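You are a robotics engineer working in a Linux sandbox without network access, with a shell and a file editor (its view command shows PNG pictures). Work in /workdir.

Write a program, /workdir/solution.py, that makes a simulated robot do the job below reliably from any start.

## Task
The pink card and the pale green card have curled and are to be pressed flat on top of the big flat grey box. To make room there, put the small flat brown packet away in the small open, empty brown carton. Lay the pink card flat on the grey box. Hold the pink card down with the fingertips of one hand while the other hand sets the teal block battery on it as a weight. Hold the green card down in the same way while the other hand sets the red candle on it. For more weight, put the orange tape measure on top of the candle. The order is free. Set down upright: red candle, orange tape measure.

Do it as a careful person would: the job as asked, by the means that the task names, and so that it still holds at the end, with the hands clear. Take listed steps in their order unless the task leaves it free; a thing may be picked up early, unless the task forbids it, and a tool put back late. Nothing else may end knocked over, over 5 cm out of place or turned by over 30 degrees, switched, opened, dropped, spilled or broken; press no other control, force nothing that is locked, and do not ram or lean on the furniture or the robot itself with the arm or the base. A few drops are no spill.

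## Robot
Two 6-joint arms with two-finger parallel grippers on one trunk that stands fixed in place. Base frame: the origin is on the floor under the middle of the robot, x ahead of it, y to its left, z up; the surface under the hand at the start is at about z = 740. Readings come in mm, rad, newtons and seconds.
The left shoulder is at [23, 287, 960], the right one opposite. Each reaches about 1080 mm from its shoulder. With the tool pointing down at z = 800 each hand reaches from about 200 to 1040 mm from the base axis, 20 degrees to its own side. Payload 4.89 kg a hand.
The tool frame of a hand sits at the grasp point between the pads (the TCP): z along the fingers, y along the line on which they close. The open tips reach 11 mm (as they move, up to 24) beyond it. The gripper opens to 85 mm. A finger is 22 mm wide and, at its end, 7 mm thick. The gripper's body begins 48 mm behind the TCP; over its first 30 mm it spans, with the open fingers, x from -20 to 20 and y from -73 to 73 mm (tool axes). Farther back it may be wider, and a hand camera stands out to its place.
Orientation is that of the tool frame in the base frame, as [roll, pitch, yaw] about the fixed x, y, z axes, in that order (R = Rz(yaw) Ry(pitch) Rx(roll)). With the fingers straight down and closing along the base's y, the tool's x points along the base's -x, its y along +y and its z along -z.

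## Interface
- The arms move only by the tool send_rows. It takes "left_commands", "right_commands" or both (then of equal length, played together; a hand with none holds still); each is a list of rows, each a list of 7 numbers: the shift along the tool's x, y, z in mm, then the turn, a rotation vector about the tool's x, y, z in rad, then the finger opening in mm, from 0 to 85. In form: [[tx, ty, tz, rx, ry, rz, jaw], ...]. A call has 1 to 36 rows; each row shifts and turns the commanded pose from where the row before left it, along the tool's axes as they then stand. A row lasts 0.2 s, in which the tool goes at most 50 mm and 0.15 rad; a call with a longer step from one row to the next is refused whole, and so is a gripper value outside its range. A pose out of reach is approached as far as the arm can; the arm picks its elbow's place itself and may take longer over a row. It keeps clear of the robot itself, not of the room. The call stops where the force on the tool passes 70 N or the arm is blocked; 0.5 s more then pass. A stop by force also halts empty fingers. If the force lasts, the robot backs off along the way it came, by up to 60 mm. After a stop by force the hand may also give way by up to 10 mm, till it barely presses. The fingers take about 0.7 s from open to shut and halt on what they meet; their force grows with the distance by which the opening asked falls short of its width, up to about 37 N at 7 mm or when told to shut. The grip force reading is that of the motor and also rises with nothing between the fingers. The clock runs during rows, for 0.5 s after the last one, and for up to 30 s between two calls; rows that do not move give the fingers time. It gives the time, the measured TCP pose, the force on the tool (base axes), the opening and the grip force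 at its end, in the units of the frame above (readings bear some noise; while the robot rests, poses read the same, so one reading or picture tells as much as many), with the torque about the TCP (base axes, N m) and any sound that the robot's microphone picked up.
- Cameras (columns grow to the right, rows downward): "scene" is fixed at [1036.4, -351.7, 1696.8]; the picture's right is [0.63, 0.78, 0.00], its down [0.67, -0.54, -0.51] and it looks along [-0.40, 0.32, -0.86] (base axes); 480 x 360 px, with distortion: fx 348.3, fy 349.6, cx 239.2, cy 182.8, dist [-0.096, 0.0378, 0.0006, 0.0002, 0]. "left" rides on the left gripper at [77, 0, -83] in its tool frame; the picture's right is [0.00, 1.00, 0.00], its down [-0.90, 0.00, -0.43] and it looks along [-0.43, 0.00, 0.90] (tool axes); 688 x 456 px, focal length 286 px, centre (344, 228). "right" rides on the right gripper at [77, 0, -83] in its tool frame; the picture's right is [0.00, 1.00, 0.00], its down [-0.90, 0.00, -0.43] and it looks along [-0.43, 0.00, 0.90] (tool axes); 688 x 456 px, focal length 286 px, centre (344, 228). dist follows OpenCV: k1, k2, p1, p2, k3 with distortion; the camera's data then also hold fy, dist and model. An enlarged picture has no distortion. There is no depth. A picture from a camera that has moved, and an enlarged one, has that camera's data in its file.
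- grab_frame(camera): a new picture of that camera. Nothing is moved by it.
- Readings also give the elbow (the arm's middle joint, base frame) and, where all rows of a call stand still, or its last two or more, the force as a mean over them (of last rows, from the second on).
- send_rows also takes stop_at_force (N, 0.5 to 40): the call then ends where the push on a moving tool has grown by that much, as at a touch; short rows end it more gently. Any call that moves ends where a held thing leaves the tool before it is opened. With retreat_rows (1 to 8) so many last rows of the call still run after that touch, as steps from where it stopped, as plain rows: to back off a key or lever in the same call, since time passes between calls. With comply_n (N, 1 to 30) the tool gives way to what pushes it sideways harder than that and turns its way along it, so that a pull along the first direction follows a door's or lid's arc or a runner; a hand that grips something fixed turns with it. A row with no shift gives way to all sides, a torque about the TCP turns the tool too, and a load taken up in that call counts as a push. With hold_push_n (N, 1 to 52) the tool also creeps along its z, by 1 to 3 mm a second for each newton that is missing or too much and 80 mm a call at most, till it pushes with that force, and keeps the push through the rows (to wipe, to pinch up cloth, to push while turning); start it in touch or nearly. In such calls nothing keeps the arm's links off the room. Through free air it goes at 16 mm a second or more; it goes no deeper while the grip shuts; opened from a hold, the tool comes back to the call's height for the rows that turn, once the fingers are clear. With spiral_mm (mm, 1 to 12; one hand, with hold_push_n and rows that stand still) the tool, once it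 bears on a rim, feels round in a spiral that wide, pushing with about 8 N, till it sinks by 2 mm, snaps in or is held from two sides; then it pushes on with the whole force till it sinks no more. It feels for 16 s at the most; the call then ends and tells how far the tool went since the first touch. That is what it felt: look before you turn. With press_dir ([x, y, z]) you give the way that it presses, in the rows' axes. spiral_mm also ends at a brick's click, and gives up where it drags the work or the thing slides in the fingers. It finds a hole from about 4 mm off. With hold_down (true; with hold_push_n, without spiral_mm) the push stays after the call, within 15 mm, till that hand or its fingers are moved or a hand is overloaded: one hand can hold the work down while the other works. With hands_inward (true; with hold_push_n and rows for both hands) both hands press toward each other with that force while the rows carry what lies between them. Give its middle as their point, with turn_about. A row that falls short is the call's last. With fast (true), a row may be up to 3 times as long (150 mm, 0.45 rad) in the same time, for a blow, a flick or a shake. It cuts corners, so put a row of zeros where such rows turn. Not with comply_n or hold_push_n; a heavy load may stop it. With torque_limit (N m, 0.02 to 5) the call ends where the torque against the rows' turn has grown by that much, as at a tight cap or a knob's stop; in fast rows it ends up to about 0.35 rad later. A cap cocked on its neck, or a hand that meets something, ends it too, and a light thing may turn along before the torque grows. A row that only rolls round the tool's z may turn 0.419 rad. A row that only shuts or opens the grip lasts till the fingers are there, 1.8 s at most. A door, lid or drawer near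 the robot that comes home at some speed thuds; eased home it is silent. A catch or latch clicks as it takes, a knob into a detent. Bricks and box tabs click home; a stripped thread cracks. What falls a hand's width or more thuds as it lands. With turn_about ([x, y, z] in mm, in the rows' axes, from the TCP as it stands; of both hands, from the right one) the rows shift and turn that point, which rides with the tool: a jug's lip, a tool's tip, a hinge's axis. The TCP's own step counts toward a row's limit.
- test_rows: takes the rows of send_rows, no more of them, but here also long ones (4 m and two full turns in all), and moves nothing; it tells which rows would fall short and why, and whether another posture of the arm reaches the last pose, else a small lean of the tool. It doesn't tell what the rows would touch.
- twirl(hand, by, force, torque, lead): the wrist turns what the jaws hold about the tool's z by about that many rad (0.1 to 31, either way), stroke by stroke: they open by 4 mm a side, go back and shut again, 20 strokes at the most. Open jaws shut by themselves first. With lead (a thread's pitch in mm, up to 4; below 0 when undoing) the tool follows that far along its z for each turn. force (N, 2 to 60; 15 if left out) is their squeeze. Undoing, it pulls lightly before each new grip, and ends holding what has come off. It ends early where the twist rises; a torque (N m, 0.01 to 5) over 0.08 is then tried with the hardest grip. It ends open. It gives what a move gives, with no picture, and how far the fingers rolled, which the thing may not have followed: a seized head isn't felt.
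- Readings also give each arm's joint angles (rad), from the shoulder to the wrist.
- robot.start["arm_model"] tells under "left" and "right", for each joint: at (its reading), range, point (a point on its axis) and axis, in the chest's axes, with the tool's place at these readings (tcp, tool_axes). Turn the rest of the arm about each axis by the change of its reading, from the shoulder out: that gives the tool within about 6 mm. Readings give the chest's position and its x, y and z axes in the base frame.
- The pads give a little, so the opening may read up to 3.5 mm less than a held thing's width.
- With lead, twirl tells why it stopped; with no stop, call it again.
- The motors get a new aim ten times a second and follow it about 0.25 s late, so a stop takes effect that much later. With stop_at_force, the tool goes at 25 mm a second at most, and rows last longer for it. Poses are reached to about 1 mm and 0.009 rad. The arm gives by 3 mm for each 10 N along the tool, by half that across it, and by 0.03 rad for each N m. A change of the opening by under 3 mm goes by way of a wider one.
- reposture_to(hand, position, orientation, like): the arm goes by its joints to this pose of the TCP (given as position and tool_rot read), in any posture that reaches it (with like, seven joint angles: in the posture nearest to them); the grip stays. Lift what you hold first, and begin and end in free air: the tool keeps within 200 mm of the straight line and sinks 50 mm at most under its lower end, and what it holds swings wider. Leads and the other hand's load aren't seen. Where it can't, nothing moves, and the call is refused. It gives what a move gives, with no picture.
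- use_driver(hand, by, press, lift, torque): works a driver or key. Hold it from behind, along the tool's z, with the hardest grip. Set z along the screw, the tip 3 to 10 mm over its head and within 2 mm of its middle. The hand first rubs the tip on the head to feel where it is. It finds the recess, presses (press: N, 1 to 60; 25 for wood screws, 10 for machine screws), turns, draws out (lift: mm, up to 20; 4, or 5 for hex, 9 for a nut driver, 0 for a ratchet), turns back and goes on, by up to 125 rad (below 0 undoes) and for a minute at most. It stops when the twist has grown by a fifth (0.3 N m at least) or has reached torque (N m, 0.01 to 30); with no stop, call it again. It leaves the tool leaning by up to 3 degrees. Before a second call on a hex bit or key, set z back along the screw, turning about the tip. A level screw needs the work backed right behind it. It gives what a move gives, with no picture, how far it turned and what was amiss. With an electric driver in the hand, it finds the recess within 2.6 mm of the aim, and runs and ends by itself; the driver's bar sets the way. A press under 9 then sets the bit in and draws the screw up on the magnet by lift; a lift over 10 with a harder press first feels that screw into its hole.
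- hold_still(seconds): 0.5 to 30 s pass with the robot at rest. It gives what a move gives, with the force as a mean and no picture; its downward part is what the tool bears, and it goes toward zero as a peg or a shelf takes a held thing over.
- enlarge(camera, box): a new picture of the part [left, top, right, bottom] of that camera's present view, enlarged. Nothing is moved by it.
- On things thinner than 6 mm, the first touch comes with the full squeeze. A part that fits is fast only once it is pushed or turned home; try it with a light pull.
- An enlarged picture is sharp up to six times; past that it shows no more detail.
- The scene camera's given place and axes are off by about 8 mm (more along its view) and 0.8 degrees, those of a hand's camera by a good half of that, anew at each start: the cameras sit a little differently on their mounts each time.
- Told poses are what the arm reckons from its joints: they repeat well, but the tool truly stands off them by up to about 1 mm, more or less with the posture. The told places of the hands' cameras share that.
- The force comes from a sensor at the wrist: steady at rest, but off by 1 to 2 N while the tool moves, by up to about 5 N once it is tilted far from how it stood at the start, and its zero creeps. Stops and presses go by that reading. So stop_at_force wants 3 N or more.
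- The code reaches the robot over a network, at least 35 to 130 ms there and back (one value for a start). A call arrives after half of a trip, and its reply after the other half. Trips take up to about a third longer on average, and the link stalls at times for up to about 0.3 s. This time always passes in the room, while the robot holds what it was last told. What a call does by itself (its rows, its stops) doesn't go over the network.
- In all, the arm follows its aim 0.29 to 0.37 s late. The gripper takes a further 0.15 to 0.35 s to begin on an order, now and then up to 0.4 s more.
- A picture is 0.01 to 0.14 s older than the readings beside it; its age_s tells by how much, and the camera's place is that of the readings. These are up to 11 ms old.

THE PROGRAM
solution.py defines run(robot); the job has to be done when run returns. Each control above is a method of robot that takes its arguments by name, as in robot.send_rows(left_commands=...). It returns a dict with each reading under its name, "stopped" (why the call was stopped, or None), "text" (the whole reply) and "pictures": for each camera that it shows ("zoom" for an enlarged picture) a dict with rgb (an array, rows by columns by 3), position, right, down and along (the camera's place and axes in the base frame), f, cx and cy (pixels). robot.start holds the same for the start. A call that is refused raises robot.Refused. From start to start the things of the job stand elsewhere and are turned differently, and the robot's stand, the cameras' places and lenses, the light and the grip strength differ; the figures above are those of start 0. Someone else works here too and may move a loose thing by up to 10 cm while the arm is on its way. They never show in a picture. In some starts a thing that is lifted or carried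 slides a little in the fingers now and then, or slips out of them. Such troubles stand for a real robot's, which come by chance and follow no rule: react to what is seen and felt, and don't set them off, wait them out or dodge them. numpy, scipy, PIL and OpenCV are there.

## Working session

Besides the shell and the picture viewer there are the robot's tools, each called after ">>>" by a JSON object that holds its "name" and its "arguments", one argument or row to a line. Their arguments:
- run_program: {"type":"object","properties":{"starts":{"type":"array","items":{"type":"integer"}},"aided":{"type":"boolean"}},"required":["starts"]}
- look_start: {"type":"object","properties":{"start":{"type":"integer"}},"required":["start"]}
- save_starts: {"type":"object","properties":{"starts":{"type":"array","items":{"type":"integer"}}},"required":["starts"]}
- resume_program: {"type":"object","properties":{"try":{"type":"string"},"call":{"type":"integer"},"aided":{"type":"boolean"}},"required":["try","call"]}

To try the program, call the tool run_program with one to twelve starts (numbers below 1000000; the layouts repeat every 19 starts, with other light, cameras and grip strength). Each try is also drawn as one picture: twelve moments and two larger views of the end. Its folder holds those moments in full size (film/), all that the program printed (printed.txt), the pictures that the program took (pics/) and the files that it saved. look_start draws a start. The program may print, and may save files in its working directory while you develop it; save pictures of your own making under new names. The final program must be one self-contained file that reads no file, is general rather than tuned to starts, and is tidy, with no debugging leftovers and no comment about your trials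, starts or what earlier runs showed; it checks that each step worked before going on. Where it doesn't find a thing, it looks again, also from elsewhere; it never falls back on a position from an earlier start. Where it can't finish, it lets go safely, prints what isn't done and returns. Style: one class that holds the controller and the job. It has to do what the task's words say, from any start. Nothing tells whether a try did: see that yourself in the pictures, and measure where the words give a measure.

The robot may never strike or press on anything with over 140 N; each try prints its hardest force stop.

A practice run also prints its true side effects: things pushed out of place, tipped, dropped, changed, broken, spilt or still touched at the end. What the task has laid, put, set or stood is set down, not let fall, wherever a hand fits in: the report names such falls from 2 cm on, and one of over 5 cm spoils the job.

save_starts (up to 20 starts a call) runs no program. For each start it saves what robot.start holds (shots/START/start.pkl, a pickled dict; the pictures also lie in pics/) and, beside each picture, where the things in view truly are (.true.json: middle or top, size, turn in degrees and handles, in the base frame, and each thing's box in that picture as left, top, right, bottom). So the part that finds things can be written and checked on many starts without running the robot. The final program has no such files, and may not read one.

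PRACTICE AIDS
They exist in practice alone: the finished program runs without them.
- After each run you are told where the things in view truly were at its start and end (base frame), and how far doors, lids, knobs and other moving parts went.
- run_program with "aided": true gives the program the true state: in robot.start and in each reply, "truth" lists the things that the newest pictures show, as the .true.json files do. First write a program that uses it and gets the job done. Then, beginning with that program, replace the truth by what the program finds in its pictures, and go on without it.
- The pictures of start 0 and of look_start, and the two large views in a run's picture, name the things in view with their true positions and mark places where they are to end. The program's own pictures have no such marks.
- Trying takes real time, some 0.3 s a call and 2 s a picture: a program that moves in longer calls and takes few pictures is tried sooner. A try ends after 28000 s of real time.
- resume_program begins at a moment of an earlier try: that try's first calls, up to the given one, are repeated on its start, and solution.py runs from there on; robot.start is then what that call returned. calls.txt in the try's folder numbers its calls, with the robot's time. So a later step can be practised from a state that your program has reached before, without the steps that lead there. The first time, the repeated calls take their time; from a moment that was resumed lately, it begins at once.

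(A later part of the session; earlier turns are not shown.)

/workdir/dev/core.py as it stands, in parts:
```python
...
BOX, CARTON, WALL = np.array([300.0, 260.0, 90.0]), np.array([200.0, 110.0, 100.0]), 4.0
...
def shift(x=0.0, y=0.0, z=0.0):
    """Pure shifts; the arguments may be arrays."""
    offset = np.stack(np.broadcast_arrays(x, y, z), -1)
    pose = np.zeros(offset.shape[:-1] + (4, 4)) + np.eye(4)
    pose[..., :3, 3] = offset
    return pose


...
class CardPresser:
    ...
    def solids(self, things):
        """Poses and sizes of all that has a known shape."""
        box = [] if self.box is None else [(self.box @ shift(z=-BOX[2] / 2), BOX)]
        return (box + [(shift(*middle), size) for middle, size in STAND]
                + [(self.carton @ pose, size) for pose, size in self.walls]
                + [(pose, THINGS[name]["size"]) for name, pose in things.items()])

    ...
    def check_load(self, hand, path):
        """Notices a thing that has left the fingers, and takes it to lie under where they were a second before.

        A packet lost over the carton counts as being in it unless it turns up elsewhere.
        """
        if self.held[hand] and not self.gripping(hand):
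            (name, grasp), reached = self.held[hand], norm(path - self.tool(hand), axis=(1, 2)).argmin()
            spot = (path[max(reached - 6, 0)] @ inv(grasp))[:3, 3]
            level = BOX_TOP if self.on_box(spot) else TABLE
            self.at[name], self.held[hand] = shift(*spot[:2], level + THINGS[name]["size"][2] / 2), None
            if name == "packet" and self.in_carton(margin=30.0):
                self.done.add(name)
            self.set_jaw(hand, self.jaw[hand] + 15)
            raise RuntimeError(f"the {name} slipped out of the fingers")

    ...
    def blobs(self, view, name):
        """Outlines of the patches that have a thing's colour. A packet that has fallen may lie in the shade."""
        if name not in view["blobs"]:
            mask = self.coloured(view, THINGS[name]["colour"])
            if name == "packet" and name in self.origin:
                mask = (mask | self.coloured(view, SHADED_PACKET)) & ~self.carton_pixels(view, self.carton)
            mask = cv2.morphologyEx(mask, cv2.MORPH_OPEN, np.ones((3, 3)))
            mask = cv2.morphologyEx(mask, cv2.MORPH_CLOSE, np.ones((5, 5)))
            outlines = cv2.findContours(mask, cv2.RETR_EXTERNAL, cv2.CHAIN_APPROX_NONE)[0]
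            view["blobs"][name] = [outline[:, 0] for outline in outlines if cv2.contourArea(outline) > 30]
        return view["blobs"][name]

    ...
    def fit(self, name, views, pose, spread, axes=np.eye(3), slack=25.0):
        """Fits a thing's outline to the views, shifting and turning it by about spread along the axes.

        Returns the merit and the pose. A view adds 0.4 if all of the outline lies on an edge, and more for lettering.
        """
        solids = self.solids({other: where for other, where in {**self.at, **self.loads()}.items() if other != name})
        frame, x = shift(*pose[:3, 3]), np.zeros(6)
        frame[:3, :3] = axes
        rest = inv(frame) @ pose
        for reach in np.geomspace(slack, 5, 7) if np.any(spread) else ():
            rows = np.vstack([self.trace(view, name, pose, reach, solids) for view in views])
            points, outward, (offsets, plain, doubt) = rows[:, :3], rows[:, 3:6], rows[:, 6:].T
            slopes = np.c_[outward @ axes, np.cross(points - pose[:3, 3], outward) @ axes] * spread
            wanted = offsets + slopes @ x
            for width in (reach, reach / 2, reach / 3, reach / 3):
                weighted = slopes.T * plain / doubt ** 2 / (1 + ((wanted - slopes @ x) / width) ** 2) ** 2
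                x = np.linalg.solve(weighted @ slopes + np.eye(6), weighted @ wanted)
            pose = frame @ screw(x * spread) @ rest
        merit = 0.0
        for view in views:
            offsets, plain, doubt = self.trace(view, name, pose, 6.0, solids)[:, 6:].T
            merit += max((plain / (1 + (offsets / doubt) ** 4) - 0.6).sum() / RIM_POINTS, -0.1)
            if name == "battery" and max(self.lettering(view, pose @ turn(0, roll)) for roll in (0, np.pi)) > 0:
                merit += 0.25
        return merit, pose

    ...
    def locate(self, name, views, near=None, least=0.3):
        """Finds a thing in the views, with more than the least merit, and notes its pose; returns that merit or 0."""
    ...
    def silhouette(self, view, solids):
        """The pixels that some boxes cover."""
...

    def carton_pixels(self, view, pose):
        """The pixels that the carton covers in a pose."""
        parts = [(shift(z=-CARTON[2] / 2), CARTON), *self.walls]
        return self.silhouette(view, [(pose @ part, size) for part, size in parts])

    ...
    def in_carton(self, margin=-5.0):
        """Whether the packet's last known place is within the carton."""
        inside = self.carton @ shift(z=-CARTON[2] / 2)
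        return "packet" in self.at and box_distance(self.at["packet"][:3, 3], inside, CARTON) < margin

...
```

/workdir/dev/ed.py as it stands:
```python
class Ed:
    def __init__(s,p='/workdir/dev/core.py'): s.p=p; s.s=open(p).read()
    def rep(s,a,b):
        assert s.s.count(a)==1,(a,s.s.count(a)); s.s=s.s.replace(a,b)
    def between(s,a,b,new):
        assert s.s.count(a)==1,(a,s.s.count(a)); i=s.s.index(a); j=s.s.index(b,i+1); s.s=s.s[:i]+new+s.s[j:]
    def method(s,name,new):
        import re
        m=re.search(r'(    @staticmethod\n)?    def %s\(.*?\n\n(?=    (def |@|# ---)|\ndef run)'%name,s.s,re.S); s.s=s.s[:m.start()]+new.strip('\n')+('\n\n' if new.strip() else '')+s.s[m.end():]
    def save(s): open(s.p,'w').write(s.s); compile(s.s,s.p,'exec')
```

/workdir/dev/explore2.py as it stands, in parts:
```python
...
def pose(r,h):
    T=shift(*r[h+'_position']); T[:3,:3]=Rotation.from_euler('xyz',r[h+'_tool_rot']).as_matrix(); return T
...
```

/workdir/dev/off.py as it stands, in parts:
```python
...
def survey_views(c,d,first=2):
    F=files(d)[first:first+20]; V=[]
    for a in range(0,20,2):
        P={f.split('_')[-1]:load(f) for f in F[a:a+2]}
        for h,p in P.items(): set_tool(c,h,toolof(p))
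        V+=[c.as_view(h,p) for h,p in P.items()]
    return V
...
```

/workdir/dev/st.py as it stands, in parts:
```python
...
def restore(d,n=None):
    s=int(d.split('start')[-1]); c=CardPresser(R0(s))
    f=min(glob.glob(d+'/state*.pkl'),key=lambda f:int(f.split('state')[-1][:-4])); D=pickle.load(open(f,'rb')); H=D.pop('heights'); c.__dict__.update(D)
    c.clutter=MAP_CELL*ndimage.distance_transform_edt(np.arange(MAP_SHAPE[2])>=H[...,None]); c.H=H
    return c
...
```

```bash
cd /workdir/dev; cat > e7.py <<'E'
from ed import *
e=Ed()
e.rep('''        frame, x = shift(*pose[:3, 3]), np.zeros(6)
''','''        if name == "packet" and name in self.origin:
            solids.append((self.carton @ shift(z=-CARTON[2] / 2), CARTON))
        frame, x = shift(*pose[:3, 3]), np.zeros(6)
''')
e.rep("~self.carton_pixels(view, self.carton)","~self.carton_pixels(view, self.carton, 6)")
e.rep('''    def carton_pixels(self, view, pose):''','''    def carton_pixels(self, view, pose, margin=0):''')
e.rep("[(pose @ part, size) for part, size in parts])","[(pose @ part, np.add(size, 2 * margin)) for part, size in parts])")
e.rep("self.in_carton(margin=30.0)","self.in_carton(margin=60.0)")
e.save()
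E
python3 e7.py; cat > fp.py <<'E'
from pv import *
# false positives for a lost packet: survey views with the packet painted out by hiding it
for d in sorted(glob.glob('../runs/013*'))[int(sys.argv[1])::2]:
    c=restore(d); V=survey_views(c,d); p=c.at.pop('packet'); c.origin['packet']=p
    t=time.time(); m0=c.locate('packet',V); e=err(c.at.pop('packet'),p) if m0 else None; t=time.time()-t
    for v in V:
        v['blobs']={}; hide=c.silhouette(v,[(p,(125,80,38))]); v['free'][hide]=0; v['inner'][hide]=0
    m=c.locate('packet',V,least=0.05)
    print(d[-2:],'true %.2f'%m0,e,'%.0fs'%t,'| false %.2f'%m,c.at['packet'][:3,3].round() if m else '',c.at['packet'][2,2].round(2) if m else '',flush=True)
E
export OMP_NUM_THREADS=1; (python3 fp.py 0 > o1.txt 2>&1 & python3 fp.py 1 > o2.txt 2>&1; wait); cat o1.txt o2.txt
```

```text
76 true 1.90 [0, 0, 0] 0 0s | false 0.00  
81 true 1.63 [0, 0, 0] -1 0s | false 0.12 [ 767. -288.  756.] 0.48
84 true 1.30 [-1, 0, 0] -0 0s | false 0.21 [703. 149. 778.] 0.53
87 true 1.84 [0, 0, 0] -1 0s | false 0.11 [ 587. -164.  742.] 0.44
91 true 1.23 [0, 1, 0] -0 0s | false 0.00  
93 true 1.76 [0, 0, 0] -0 0s | false 0.00  
79 true 1.97 [1, 0, 0] 2 0s | false 0.47 [ 812. -161.  726.] 0.67
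82 true 1.81 [0, 0, 0] -1 0s | false 0.57 [ 673. -157.  724.] 0.51
86 true 0.94 [0, 0, 0] 0 0s | false 0.00  
89 true 1.24 [0, 0, 0] 0 1s | false 0.64 [ 925. -214.  728.] 0.74
92 true 2.19 [0, 0, 0] -1 1s | false 0.00  
94 true 1.11 [0, 1, 0] -0 1s | false 0.47 [ 725. -224.  733.] 0.33
```

```bash
cd /workdir; wc -l dev/core.py; sed -n 1,420p dev/core.py
```

```text
1754 dev/core.py
"""Presses two cards flat on the grey box under weights, after clearing the box.

Lengths are in mm, angles in rad, poses are 4 x 4 matrices in the base frame.
"""
from functools import cache, partial
from itertools import islice, product
from operator import itemgetter

import cv2
import numpy as np
from scipy import ndimage
from scipy.optimize import least_squares
from scipy.sparse import coo_matrix
from scipy.sparse.csgraph import dijkstra
from scipy.spatial import cKDTree
from scipy.spatial.transform import Rotation

inv, norm, deg = np.linalg.inv, np.linalg.norm, np.radians
COST = itemgetter(0)

# The robot: link lengths, the stand, and the balls (x, y, z, radius) that enclose each link.
SIDE = {"left": 1, "right": -1}
OTHER = {"left": "right", "right": "left"}
SHOULDER = np.array([60.0, 420.0, 960.0])
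UPPER_ARM, FOREARM, WRIST_OFFSET, WRIST, HAND = 425.0, 392.0, 134.0, 100.0, 242.0
STAND = [((40, 0, 760), (240, 1100, 76)), ((10, 0, 1300), (50, 50, 1100))]
SHOULDER_BALLS = [(0, 0, -110, 68), (0, 0, -50, 62), (0, 0, 5, 64), (0, -70, 0, 62), (0, -150, 0, 64)]
UPPER_BALLS = [(0, -138, z, 50) for z in range(70, 400, 71)] + [(0, -150, 425, 64), (0, -70, 425, 60)]
FORE_BALLS = ([(0, -7, 0, 60)] + [(0, -7, z, 56 - z / 56) for z in range(56, 350, 56)]
              + [(0, 12, 392, 46), (0, -30, 392, 45), (0, -80, 392, 43)])
WRIST_BALLS = [(-18, 0, 0, 46), (45, 0, 0, 44)]
HAND_BALLS = [(0, 0, -260, 46), (0, 0, -212, 44), (0, 0, -165, 44), (0, 0, -120, 44),
              (0, 18, -76, 24), (0, -18, -76, 24), (52, 0, -108, 14), (82, 0, -94, 23)]
SHOULDER_END, UPPER_END, FORE_END, ARM, FINGERS = np.cumsum(
    [len(part) for part in (SHOULDER_BALLS, UPPER_BALLS, FORE_BALLS, WRIST_BALLS, HAND_BALLS)])
PADS = 12
TIGHTEST_ELBOW, TIGHTEST_WRIST = 2.77, 2.5
FINGER_HALF_WIDTH = 11.0
CAMERA = np.array([77.0, 0.0, -83.0])
DOWN = np.diag([-1.0, 1.0, -1.0, 1.0])

# The things: size (long, across, high), corner radius, and ranges of hue, saturation and brightness.
TABLE = 740.0
BOX, CARTON, WALL = np.array([300.0, 260.0, 90.0]), np.array([200.0, 110.0, 100.0]), 4.0
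BOX_TOP, CARTON_RIM = TABLE + BOX[2], TABLE + CARTON[2]
THINGS = {
    "packet": dict(size=(105, 60, 18), round=0, colour=((20, 40), (0.22, 0.60), (0.55, 9))),
    "pink card": dict(size=(127, 76, 2), round=0, colour=((-110, -12), (0.16, 0.60), (0.50, 9))),
    "green card": dict(size=(127, 76, 1), round=0, colour=((110, 200), (0.06, 0.24), (0.50, 9))),
    "battery": dict(size=(45, 26, 17), round=2, colour=((168, 212), (0.22, 1), (0.25, 9))),
    "candle": dict(size=(60, 60, 70), round=2, colour=((-20, 12), (0.42, 1), (0.15, 9))),
    "tape measure": dict(size=(60, 35, 68), round=11, colour=((18, 42), (0.60, 1), (0.38, 9))),
}
CARDBOARD, CARTON_INSIDE = ((5, 44), (0.38, 1), (0.02, 9)), ((12, 44), (0.50, 1), (0.06, 0.55))
SHADED_PACKET = ((20, 40), (0.40, 0.75), (0.12, 0.6))
BASES = {"battery": "pink card", "candle": "green card", "tape measure": "candle"}
RIM_POINTS = 48
TRIES = 6
DARING = (1.0, 1.3, 1.7, 2.2)

# Where a hand looks from to map the table: x, y to its own side, z, forward tilt and turn in degrees.
SURVEY = [(450, 220, 1290, -15, 0), (360, 290, 1320, -10, -20), (460, 370, 1290, -15, 15),
          (380, 460, 1320, -5, -10), (480, 550, 1300, -5, 10), (590, 540, 1320, 15, 0),
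          (710, 470, 1300, 25, -20), (620, 380, 1320, 20, 10), (740, 290, 1300, 25, -10),
          (620, 210, 1300, 10, -25)]
MAP_ORIGIN, MAP_SHAPE, MAP_CELL = np.array([200.0, -1200.0, 740.0]), (144, 300, 70), 8.0


def shift(x=0.0, y=0.0, z=0.0):
    """Pure shifts; the arguments may be arrays."""
    offset = np.stack(np.broadcast_arrays(x, y, z), -1)
    pose = np.zeros(offset.shape[:-1] + (4, 4)) + np.eye(4)
    pose[..., :3, 3] = offset
    return pose


def turn(axis, angle):
    """Pure turns about axis 0, 1 or 2; the angle may be an array."""
    pose = np.zeros(np.shape(angle) + (4, 4)) + np.eye(4)
    i, j = (axis + 1) % 3, (axis + 2) % 3
    pose[..., i, i] = pose[..., j, j] = np.cos(angle)
    pose[..., j, i], pose[..., i, j] = np.sin(angle), -np.sin(angle)
    return pose


def screw(six):
    """The pose given by a shift and a rotation vector."""
    pose = shift(*six[:3])
    pose[:3, :3] = Rotation.from_rotvec(six[3:]).as_matrix()
    return pose


def pointing(yaw, tilt):
    """Tool axes with a level closing line and the fingers tilted from straight down toward yaw."""
    return turn(2, yaw) @ turn(1, -np.asarray(tilt)) @ DOWN


def place(pose, points):
    """Points given in the frame of a pose (or of many poses), in the base frame."""
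    return np.asarray(points) @ np.swapaxes(pose[..., :3, :3], -1, -2) + pose[..., None, :3, 3]


def combinations(*values):
    """Every combination of the values, as one flat array for each argument."""
    return [a.ravel() for a in np.meshgrid(*values, indexing="ij")]


def box_distance(points, pose, size):
    """Signed distance from points to a box."""
    beyond = np.abs((points - pose[:3, 3]) @ pose[:3, :3]) - np.asarray(size) / 2
    return norm(np.maximum(beyond, 0), axis=-1) + np.minimum(beyond.max(-1), 0)


def ball_distance(balls, others):
    """For each ball, the gap to the nearest of the others."""
    a, b = balls[..., :3], np.swapaxes(others, -1, -2)
    squared = (a * a).sum(-1, keepdims=True) - 2 * a @ b[..., :3, :] + (b[..., :3, :] ** 2).sum(-2, keepdims=True)
    return (np.sqrt(np.maximum(squared, 0)) - b[..., 3:, :]).min(-1) - balls[..., 3]


def screened(eye, points, solids):
    """Which points are hidden from an eye by one of the boxes."""
    poses, sizes = (np.array(part, float) for part in zip(*solids))
    start = place(inv(poses), [eye])
    way, half = place(inv(poses), points) - start + 1e-9, sizes[:, None] / 2 + 2
    faces = np.array([-half - start, half - start]) / way
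    enter, leave = faces.min(0).max(-1), faces.max(0).min(-1)
    return ((enter < leave) & (leave > 0) & (enter < 1 - 10 / norm(way, axis=-1))).any(0)


def bulky(balls):
    """An arm's balls with the wide berth that the robot gives its elbow."""
    balls = balls.copy()
    balls[..., UPPER_END - 2:UPPER_END + 1, 3] += 25
    return balls


def fingertip(gap):
    """How far the fingertips reach beyond the TCP at an opening."""
    return np.sqrt(57.15 ** 2 - (gap / 2 - 4.9) ** 2) - 32.6


def way_in(name):
    """How far the tool goes along the fingers as it comes to a thing or leaves it."""
    return 39 + 0.55 * THINGS[name]["size"][2]


@cache
def corners(name):
    """Points whose convex hull is the thing, in its own frame."""
    half, radius = np.array(THINGS[name]["size"]) / 2, THINGS[name]["round"]
    if name == "candle":
        angle, z = combinations(np.arange(24) * np.pi / 12, [1 - half[2], half[2] - 1])
        return np.stack([half[0] * np.cos(angle), half[0] * np.sin(angle), z], -1)
    signs = np.array(list(product((-1, 1), repeat=3)))
    if not radius:
        return signs * half
    outward = np.array(list(product((0, 1), repeat=3))[1:])
    return (signs[:, None] * (half - radius + radius * outward / norm(outward, axis=1)[:, None])).reshape(-1, 3)


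def stance(name, pose):
    """For a thing that rests on any of its sides: level axes in its own frame, and its size along them."""
    up = 2 if name == "packet" else np.abs(pose[2, :3]).argmax()
    level = np.eye(4)[:, [(up + 1) % 3, (up + 2) % 3, up, 3]] @ np.diag([1, *[np.sign(pose[2, up])] * 2, 1])
    return level, np.abs(THINGS[name]["size"] @ level[:3, :3])


class CardPresser:
    """Controls both arms and does the job. A step that goes wrong raises RuntimeError."""

    def __init__(self, robot):
        self.robot = robot
        self.reading = dict(robot.start)
        self.limits = {hand: np.delete(robot.start["arm_model"][hand]["range"], 2, axis=0) for hand in SIDE}
        for limits in self.limits.values():
            limits[2, 1], limits[4] = TIGHTEST_ELBOW, (-TIGHTEST_WRIST, TIGHTEST_WRIST)
        self.snags = {hand: [] for hand in SIDE}
        self.jaw = {hand: 85.0 for hand in SIDE}
        self.held = {hand: None for hand in SIDE}
        self.mount = {hand: np.eye(4) for hand in SIDE}
        self.white = {}
        self.at = {}
        self.origin = {}
        self.box = self.carton = self.clutter = self.litter = None
        self.walls = []
        self.centre = np.array([450.0, 0.0])
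        self.front = 300.0
        self.rounds = 0
        self.daring = 1.0
        self.done = set()

    # ---------------------------------------------------------------- the arms' geometry

    def tool(self, hand):
        pose = shift(*self.reading[hand + "_position"])
        pose[:3, :3] = Rotation.from_euler("xyz", self.reading[hand + "_tool_rot"]).as_matrix()
        return pose

    def joints(self, hand):
        return np.delete(self.reading[hand + "_joint angles"], 2)

    def gap(self, hand):
        return float(np.clip(self.reading[hand + "_finger_gap"], 0, 85))

    @staticmethod
    def links(hand, q):
        """Poses of the shoulder, upper arm, forearm, wrist and tool."""
        side, q = SIDE[hand], np.moveaxis(q, -1, 0)
        shoulder = shift(*SHOULDER * (1, side, 1)) @ turn(2, -side * q[0])
        upper = shoulder @ turn(1, q[1])
        fore = upper @ shift(z=UPPER_ARM) @ turn(1, q[2])
        wrist = fore @ shift(0, -side * WRIST_OFFSET, FOREARM) @ turn(1, -q[3])
        flange = wrist @ shift(WRIST) @ turn(0, side * (q[4] - np.pi / 2)) @ turn(2, side * q[5])
        return shoulder, upper, fore, wrist, flange @ DOWN @ shift(z=HAND)

    @staticmethod
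    def solve(hand, pose, flip=1):
        """Joint angles for tool poses, with the wrist bent one way (flip 1) or the other (-1); NaN out of reach."""
        side = SIDE[hand]
        x, y, z = np.moveaxis(pose[..., :3, 3] - HAND * pose[..., :3, 2] - SHOULDER * (1, side, 1), -1, 0)
        with np.errstate(invalid="ignore"):
            heading = np.arctan2(y, x) + side * np.arcsin(WRIST_OFFSET / np.hypot(x, y))
            m = turn(2, -heading) @ pose @ DOWN
            pitch = np.arctan2(flip * m[..., 0, 2], flip * m[..., 2, 2])
            out = np.sqrt(x * x + y * y - WRIST_OFFSET ** 2) - WRIST * np.cos(pitch)
            up = z + WRIST * np.sin(pitch)
            elbow = np.arccos((out ** 2 + up ** 2 - UPPER_ARM ** 2 - FOREARM ** 2) / (2 * UPPER_ARM * FOREARM))
            lift = np.arctan2(out, up) - np.arctan2(FOREARM * np.sin(elbow), UPPER_ARM + FOREARM * np.cos(elbow))
            return np.stack([-side * heading, lift, elbow, (lift + elbow - pitch + 1.3) % (2 * np.pi) - 1.3,
                             flip * np.arccos(side * m[..., 1, 2]),
                             side * np.arctan2(flip * m[..., 1, 0], flip * m[..., 1, 1])], -1)

    @staticmethod
    def finger_balls(gap):
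        """Balls round the finger linkages and, last, the pads, in the tool frame."""
        half, tip = gap / 2, fingertip(gap)
        swing = 0.718 - np.arcsin((half - 4.9) / 57.15)
        knuckle = np.array([0, 30.6 + 31.7 * np.cos(swing - 0.12), -84 + 31.7 * np.sin(swing - 0.12), 10])
        joint = np.array([0, half + 26, tip - 50, 11])
        links = [knuckle, (2 * knuckle + joint) / 3, (knuckle + 2 * joint) / 3, joint]
        links += [(x, half + 8, tip - 46, 10) for x in (-10, 10)]
        links += [(x, half / 2 + 10, tip / 2 - 62, 10) for x in (-10, 10)]
        pads = [(x * (11 - r), half + r, tip - back, r) for x in (-1, 1) for back, r in ((4, 4), (16, 7), (30, 7))]
        return np.vstack([np.array(part) * (1, side, 1, 1) for part in (links, pads) for side in (-1, 1)])

    def balls(self, hand, q=None, gap=None):
        """Balls that enclose an arm, for one posture or many; by default as it stands."""
        frames = self.links(hand, self.joints(hand) if q is None else q)
        gripper = np.vstack([HAND_BALLS, self.finger_balls(self.gap(hand) if gap is None else gap)])
        parts = [np.array(part) * (1, SIDE[hand], 1, 1)
                 for part in (SHOULDER_BALLS, UPPER_BALLS, FORE_BALLS, WRIST_BALLS, gripper)]
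        centres = np.concatenate([place(frame, part[:, :3]) for frame, part in zip(frames, parts)], -2)
        radii = np.broadcast_to(np.vstack(parts)[:, 3:], centres.shape[:-1] + (1,))
        return np.concatenate([centres, radii], -1)

    def loads(self):
        """Poses of the things in the hands."""
        return {load[0]: self.tool(hand) @ inv(load[1]) for hand, load in self.held.items() if load}

    def load_balls(self, hand, q=None):
        """Balls on the outline of what the hand holds."""
        name, grasp = self.held[hand]
        points = np.array(list(product((-0.47, 0, 0.47), repeat=3))) * THINGS[name]["size"]
        centres = place(self.links(hand, self.joints(hand) if q is None else q)[-1] @ inv(grasp), points)
        return np.concatenate([centres, np.full(centres.shape[:-1] + (1,), 4.0)], -1)

    def body(self, hand):
        """Balls round an arm as it stands, with its load."""
        return np.vstack([bulky(self.balls(hand))] + ([self.load_balls(hand)] if self.held[hand] else []))

    # ---------------------------------------------------------------- clearance

    def solids(self, things):
        """Poses and sizes of all that has a known shape."""
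        box = [] if self.box is None else [(self.box @ shift(z=-BOX[2] / 2), BOX)]
        return (box + [(shift(*middle), size) for middle, size in STAND]
                + [(self.carton @ pose, size) for pose, size in self.walls]
                + [(pose, THINGS[name]["size"]) for name, pose in things.items()])

    def without(self, name):
        return {other: pose for other, pose in self.at.items() if other != name}

    def room(self, balls, things=None):
        """Gaps from balls to the mapped clutter, and to the surfaces whose shape is known.

        Tall clutter counts as taller still, since thin parts on its top escape the map.
        """
        points, radii = balls[..., :3], balls[..., 3]
        cells = np.moveaxis((points - MAP_ORIGIN) / MAP_CELL, -1, 0)
        cells[2] -= np.interp(points[..., 2] - TABLE, (220, 300), (0, 40 / self.daring ** 2)) / MAP_CELL
        clutter = ndimage.map_coordinates(self.clutter, cells, order=1, mode="nearest")
        known = points[..., 2] - TABLE
        for pose, size in self.solids(self.at if things is None else things):
            near = (np.abs(points - pose[:3, 3]) < np.abs(pose[:3, :3]) @ size / 2 + 110).all(-1)
            known[near] = np.minimum(known[near], box_distance(points[near], pose, size))
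        return clutter - radii, known - radii

    def self_room(self, hand, q):
        """How much farther than the robot demands the wrist and the open hand stay from their own arm and shoulder."""
        balls = self.balls(hand, q, 85.0)
        outer = balls[:, FORE_END - 3:]
        return np.min([ball_distance(outer, balls[:, :SHOULDER_END]).min(1) - 38,
                       ball_distance(outer, balls[:, SHOULDER_END:UPPER_END]).min(1) - 30,
                       ball_distance(balls[:, ARM + 2:FINGERS], balls[:, UPPER_END:FORE_END - 3]).min(1) - 18,
                       norm(balls[:, ARM, :2] - SHOULDER[:2] * (1, SIDE[hand]), axis=1) - WRIST_OFFSET - 35], 0)

    def risk(self, hand, q, gap, things=None, others=None, touch=False, spare=0.0, loaded=False):
        """How near each posture comes to anything: near 0 is roomy, 1 is tight.

        With touch the pads are meant to meet something; spare widens the margins.
        """
        balls, terms = self.balls(hand, q, gap)[:, :-PADS if touch else None], [-self.self_room(hand, q)[:, None] / 3]
        if loaded:
            load = self.load_balls(hand, q)
            terms.append((20 - ball_distance(load, balls[:, :FORE_END]).min(1, keepdims=True)) / 8)
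            balls = np.hstack([balls, load])
        if others is not None:
            terms.append((18 + spare / 2 - ball_distance(bulky(balls), others).min(1, keepdims=True)) / 10)
        moving = balls[:, SHOULDER_END + 2:]
        size = np.clip(moving[0, :, 3], 4, 45)
        clutter, known = self.room(moving, things)
        terms += [(size / 8 + spare - clutter) / (6 + size / 3) + np.maximum(-3 - clutter, 0) / 5,
                  (np.minimum(0.75 * size - 4.5, 10) + spare - known) / (0.6 + size / 4)]
        return np.exp(np.minimum(3 * np.hstack(terms), 60)).sum(1) ** (1 / 3)

    def wariness(self, hand, q):
        """A cost for postures like those in which the arm has been stopped."""
        return sum((8 * np.exp(-np.abs(q - snag).sum(-1) / 0.5) for snag in self.snags[hand]), np.zeros(q.shape[:-1]))

    def rate(self, hand, poses, gap, penalty=0.0, after=None, **how):
        """Rates runs of tool poses (step, option) that follow on a posture, each with the wrist bent both ways.

        Returns the usable ones, best first, as (cost, option, joint angles of each step).
        """
        penalty = np.broadcast_to(penalty, poses.shape[1])
        options = np.flatnonzero(penalty < np.inf)
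        q = np.concatenate([self.solve(hand, poses[:, options], flip) for flip in (1, -1)], 1)
        options = np.tile(options, 2)
        low, high = self.limits[hand].T
        slack = np.minimum(q - low, high - q)
        slack[..., 2] = np.minimum(slack[..., 2], q[..., 2] - 0.2)
        slack[..., 4] = np.minimum(slack[..., 4], np.abs(q[..., 4]) - 0.25)
        slack = slack.min((0, 2))
        usable = np.flatnonzero((slack > 0.05) & (np.ptp(q, axis=0).max(-1) < 1.2))
        after = self.joints(hand) if after is None else after
        cost = (penalty[options] + 0.6 * np.exp(-slack / 0.15) + 0.04 * np.abs(q[0] - after).sum(-1)
                + 0.3 * (q[0, :, 4] < 0) + 0.4 * (q[0, :, 4] * after[4] < 0) + np.maximum(q[0, :, 0] - 0.5, 0))
        worst = np.zeros(len(cost))
        for step in q[::-1]:
            if len(usable):
                worst[usable] = np.maximum(worst[usable], self.risk(hand, step[usable], gap, **how))
                usable = usable[worst[usable] < 1.5 * self.daring]
        cost += 2 * worst * (1 + worst) + self.wariness(hand, q).max(0)
        return [(cost[i], options[i], q[:, i]) for i in usable[np.argsort(cost[usable])]]

    # ---------------------------------------------------------------- moving

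    def rows(self, hand, poses):
        steps = inv(np.concatenate([self.tool(hand)[None], poses[:-1]])) @ poses
        return np.c_[steps[:, :3, 3], Rotation.from_matrix(steps[:, :3, :3]).as_rotvec(),
                     np.full(len(steps), self.jaw[hand])]

    def send(self, paths, **options):
        """Moves the hands through the poses given for each; returns why it was stopped, or None."""
        for first in range(0, len(next(iter(paths.values()))), 35):
            part = {hand: poses[max(first - 1, 0):first + 35] for hand, poses in paths.items()}
            lengths = {hand: norm(poses[-1, :3, 3] - self.tool(hand)[:3, 3]) for hand, poses in part.items()}
            reply = self.robot.send_rows(**{hand + "_commands": self.rows(hand, poses).tolist()
                                            for hand, poses in part.items()}, **options)
            self.reading.update(reply)
            for hand in SIDE:
                self.check_load(hand, part.get(hand, self.tool(hand)[None]))
            if reply["stopped"]:
                return reply["stopped"]
            for hand, poses in part.items():
                if norm(poses[-1, :3, 3] - self.tool(hand)[:3, 3]) > 6 + 0.02 * lengths[hand]:
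                    self.snag(hand, "it fell short")
        return None

    def snag(self, hand, reason):
        """Notes the posture in which an arm did not get on, and gives the step up."""
        self.snags[hand].append(self.joints(hand))
        raise RuntimeError(f"the {hand} arm did not arrive: {reason}")

    def gripping(self, hand):
        return self.gap(hand) > self.jaw[hand] + 1.2

    def check_load(self, hand, path):
        """Notices a thing that has left the fingers, and takes it to lie under where they were a second before.

        A packet lost over the carton counts as being in it unless it turns up elsewhere.
        """
        if self.held[hand] and not self.gripping(hand):
            (name, grasp), reached = self.held[hand], norm(path - self.tool(hand), axis=(1, 2)).argmin()
            spot = (path[max(reached - 6, 0)] @ inv(grasp))[:3, 3]
            level = BOX_TOP if self.on_box(spot) else TABLE
            self.at[name], self.held[hand] = shift(*spot[:2], level + THINGS[name]["size"][2] / 2), None
            if name == "packet" and self.in_carton(margin=60.0):
                self.done.add(name)
            self.set_jaw(hand, self.jaw[hand] + 15)
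            raise RuntimeError(f"the {name} slipped out of the fingers")

    def line(self, hand, goal, step=25.0, **options):
        """Moves the tool straight to a pose; returns why it was stopped, or None."""
        start = self.tool(hand)
        way = goal[:3, 3] - start[:3, 3]
        spin = Rotation.from_matrix(start[:3, :3].T @ goal[:3, :3]).as_rotvec()
        count = int(max(norm(way) / step, norm(spin) / 0.08)) + 1
        poses = [shift(*way * k) @ start @ screw(np.r_[0, 0, 0, spin * k]) for k in np.arange(1, count + 1) / count]
        return self.send({hand: np.array(poses)}, **options)

    def reach(self, hand, goal, step=25.0):
        """A straight move that has to arrive."""
        stopped = self.line(hand, goal, step)
        if stopped:
            self.snag(hand, stopped)

    def set_jaw(self, hand, opening):
        self.jaw[hand] = float(np.clip(opening, 0, 85))
```

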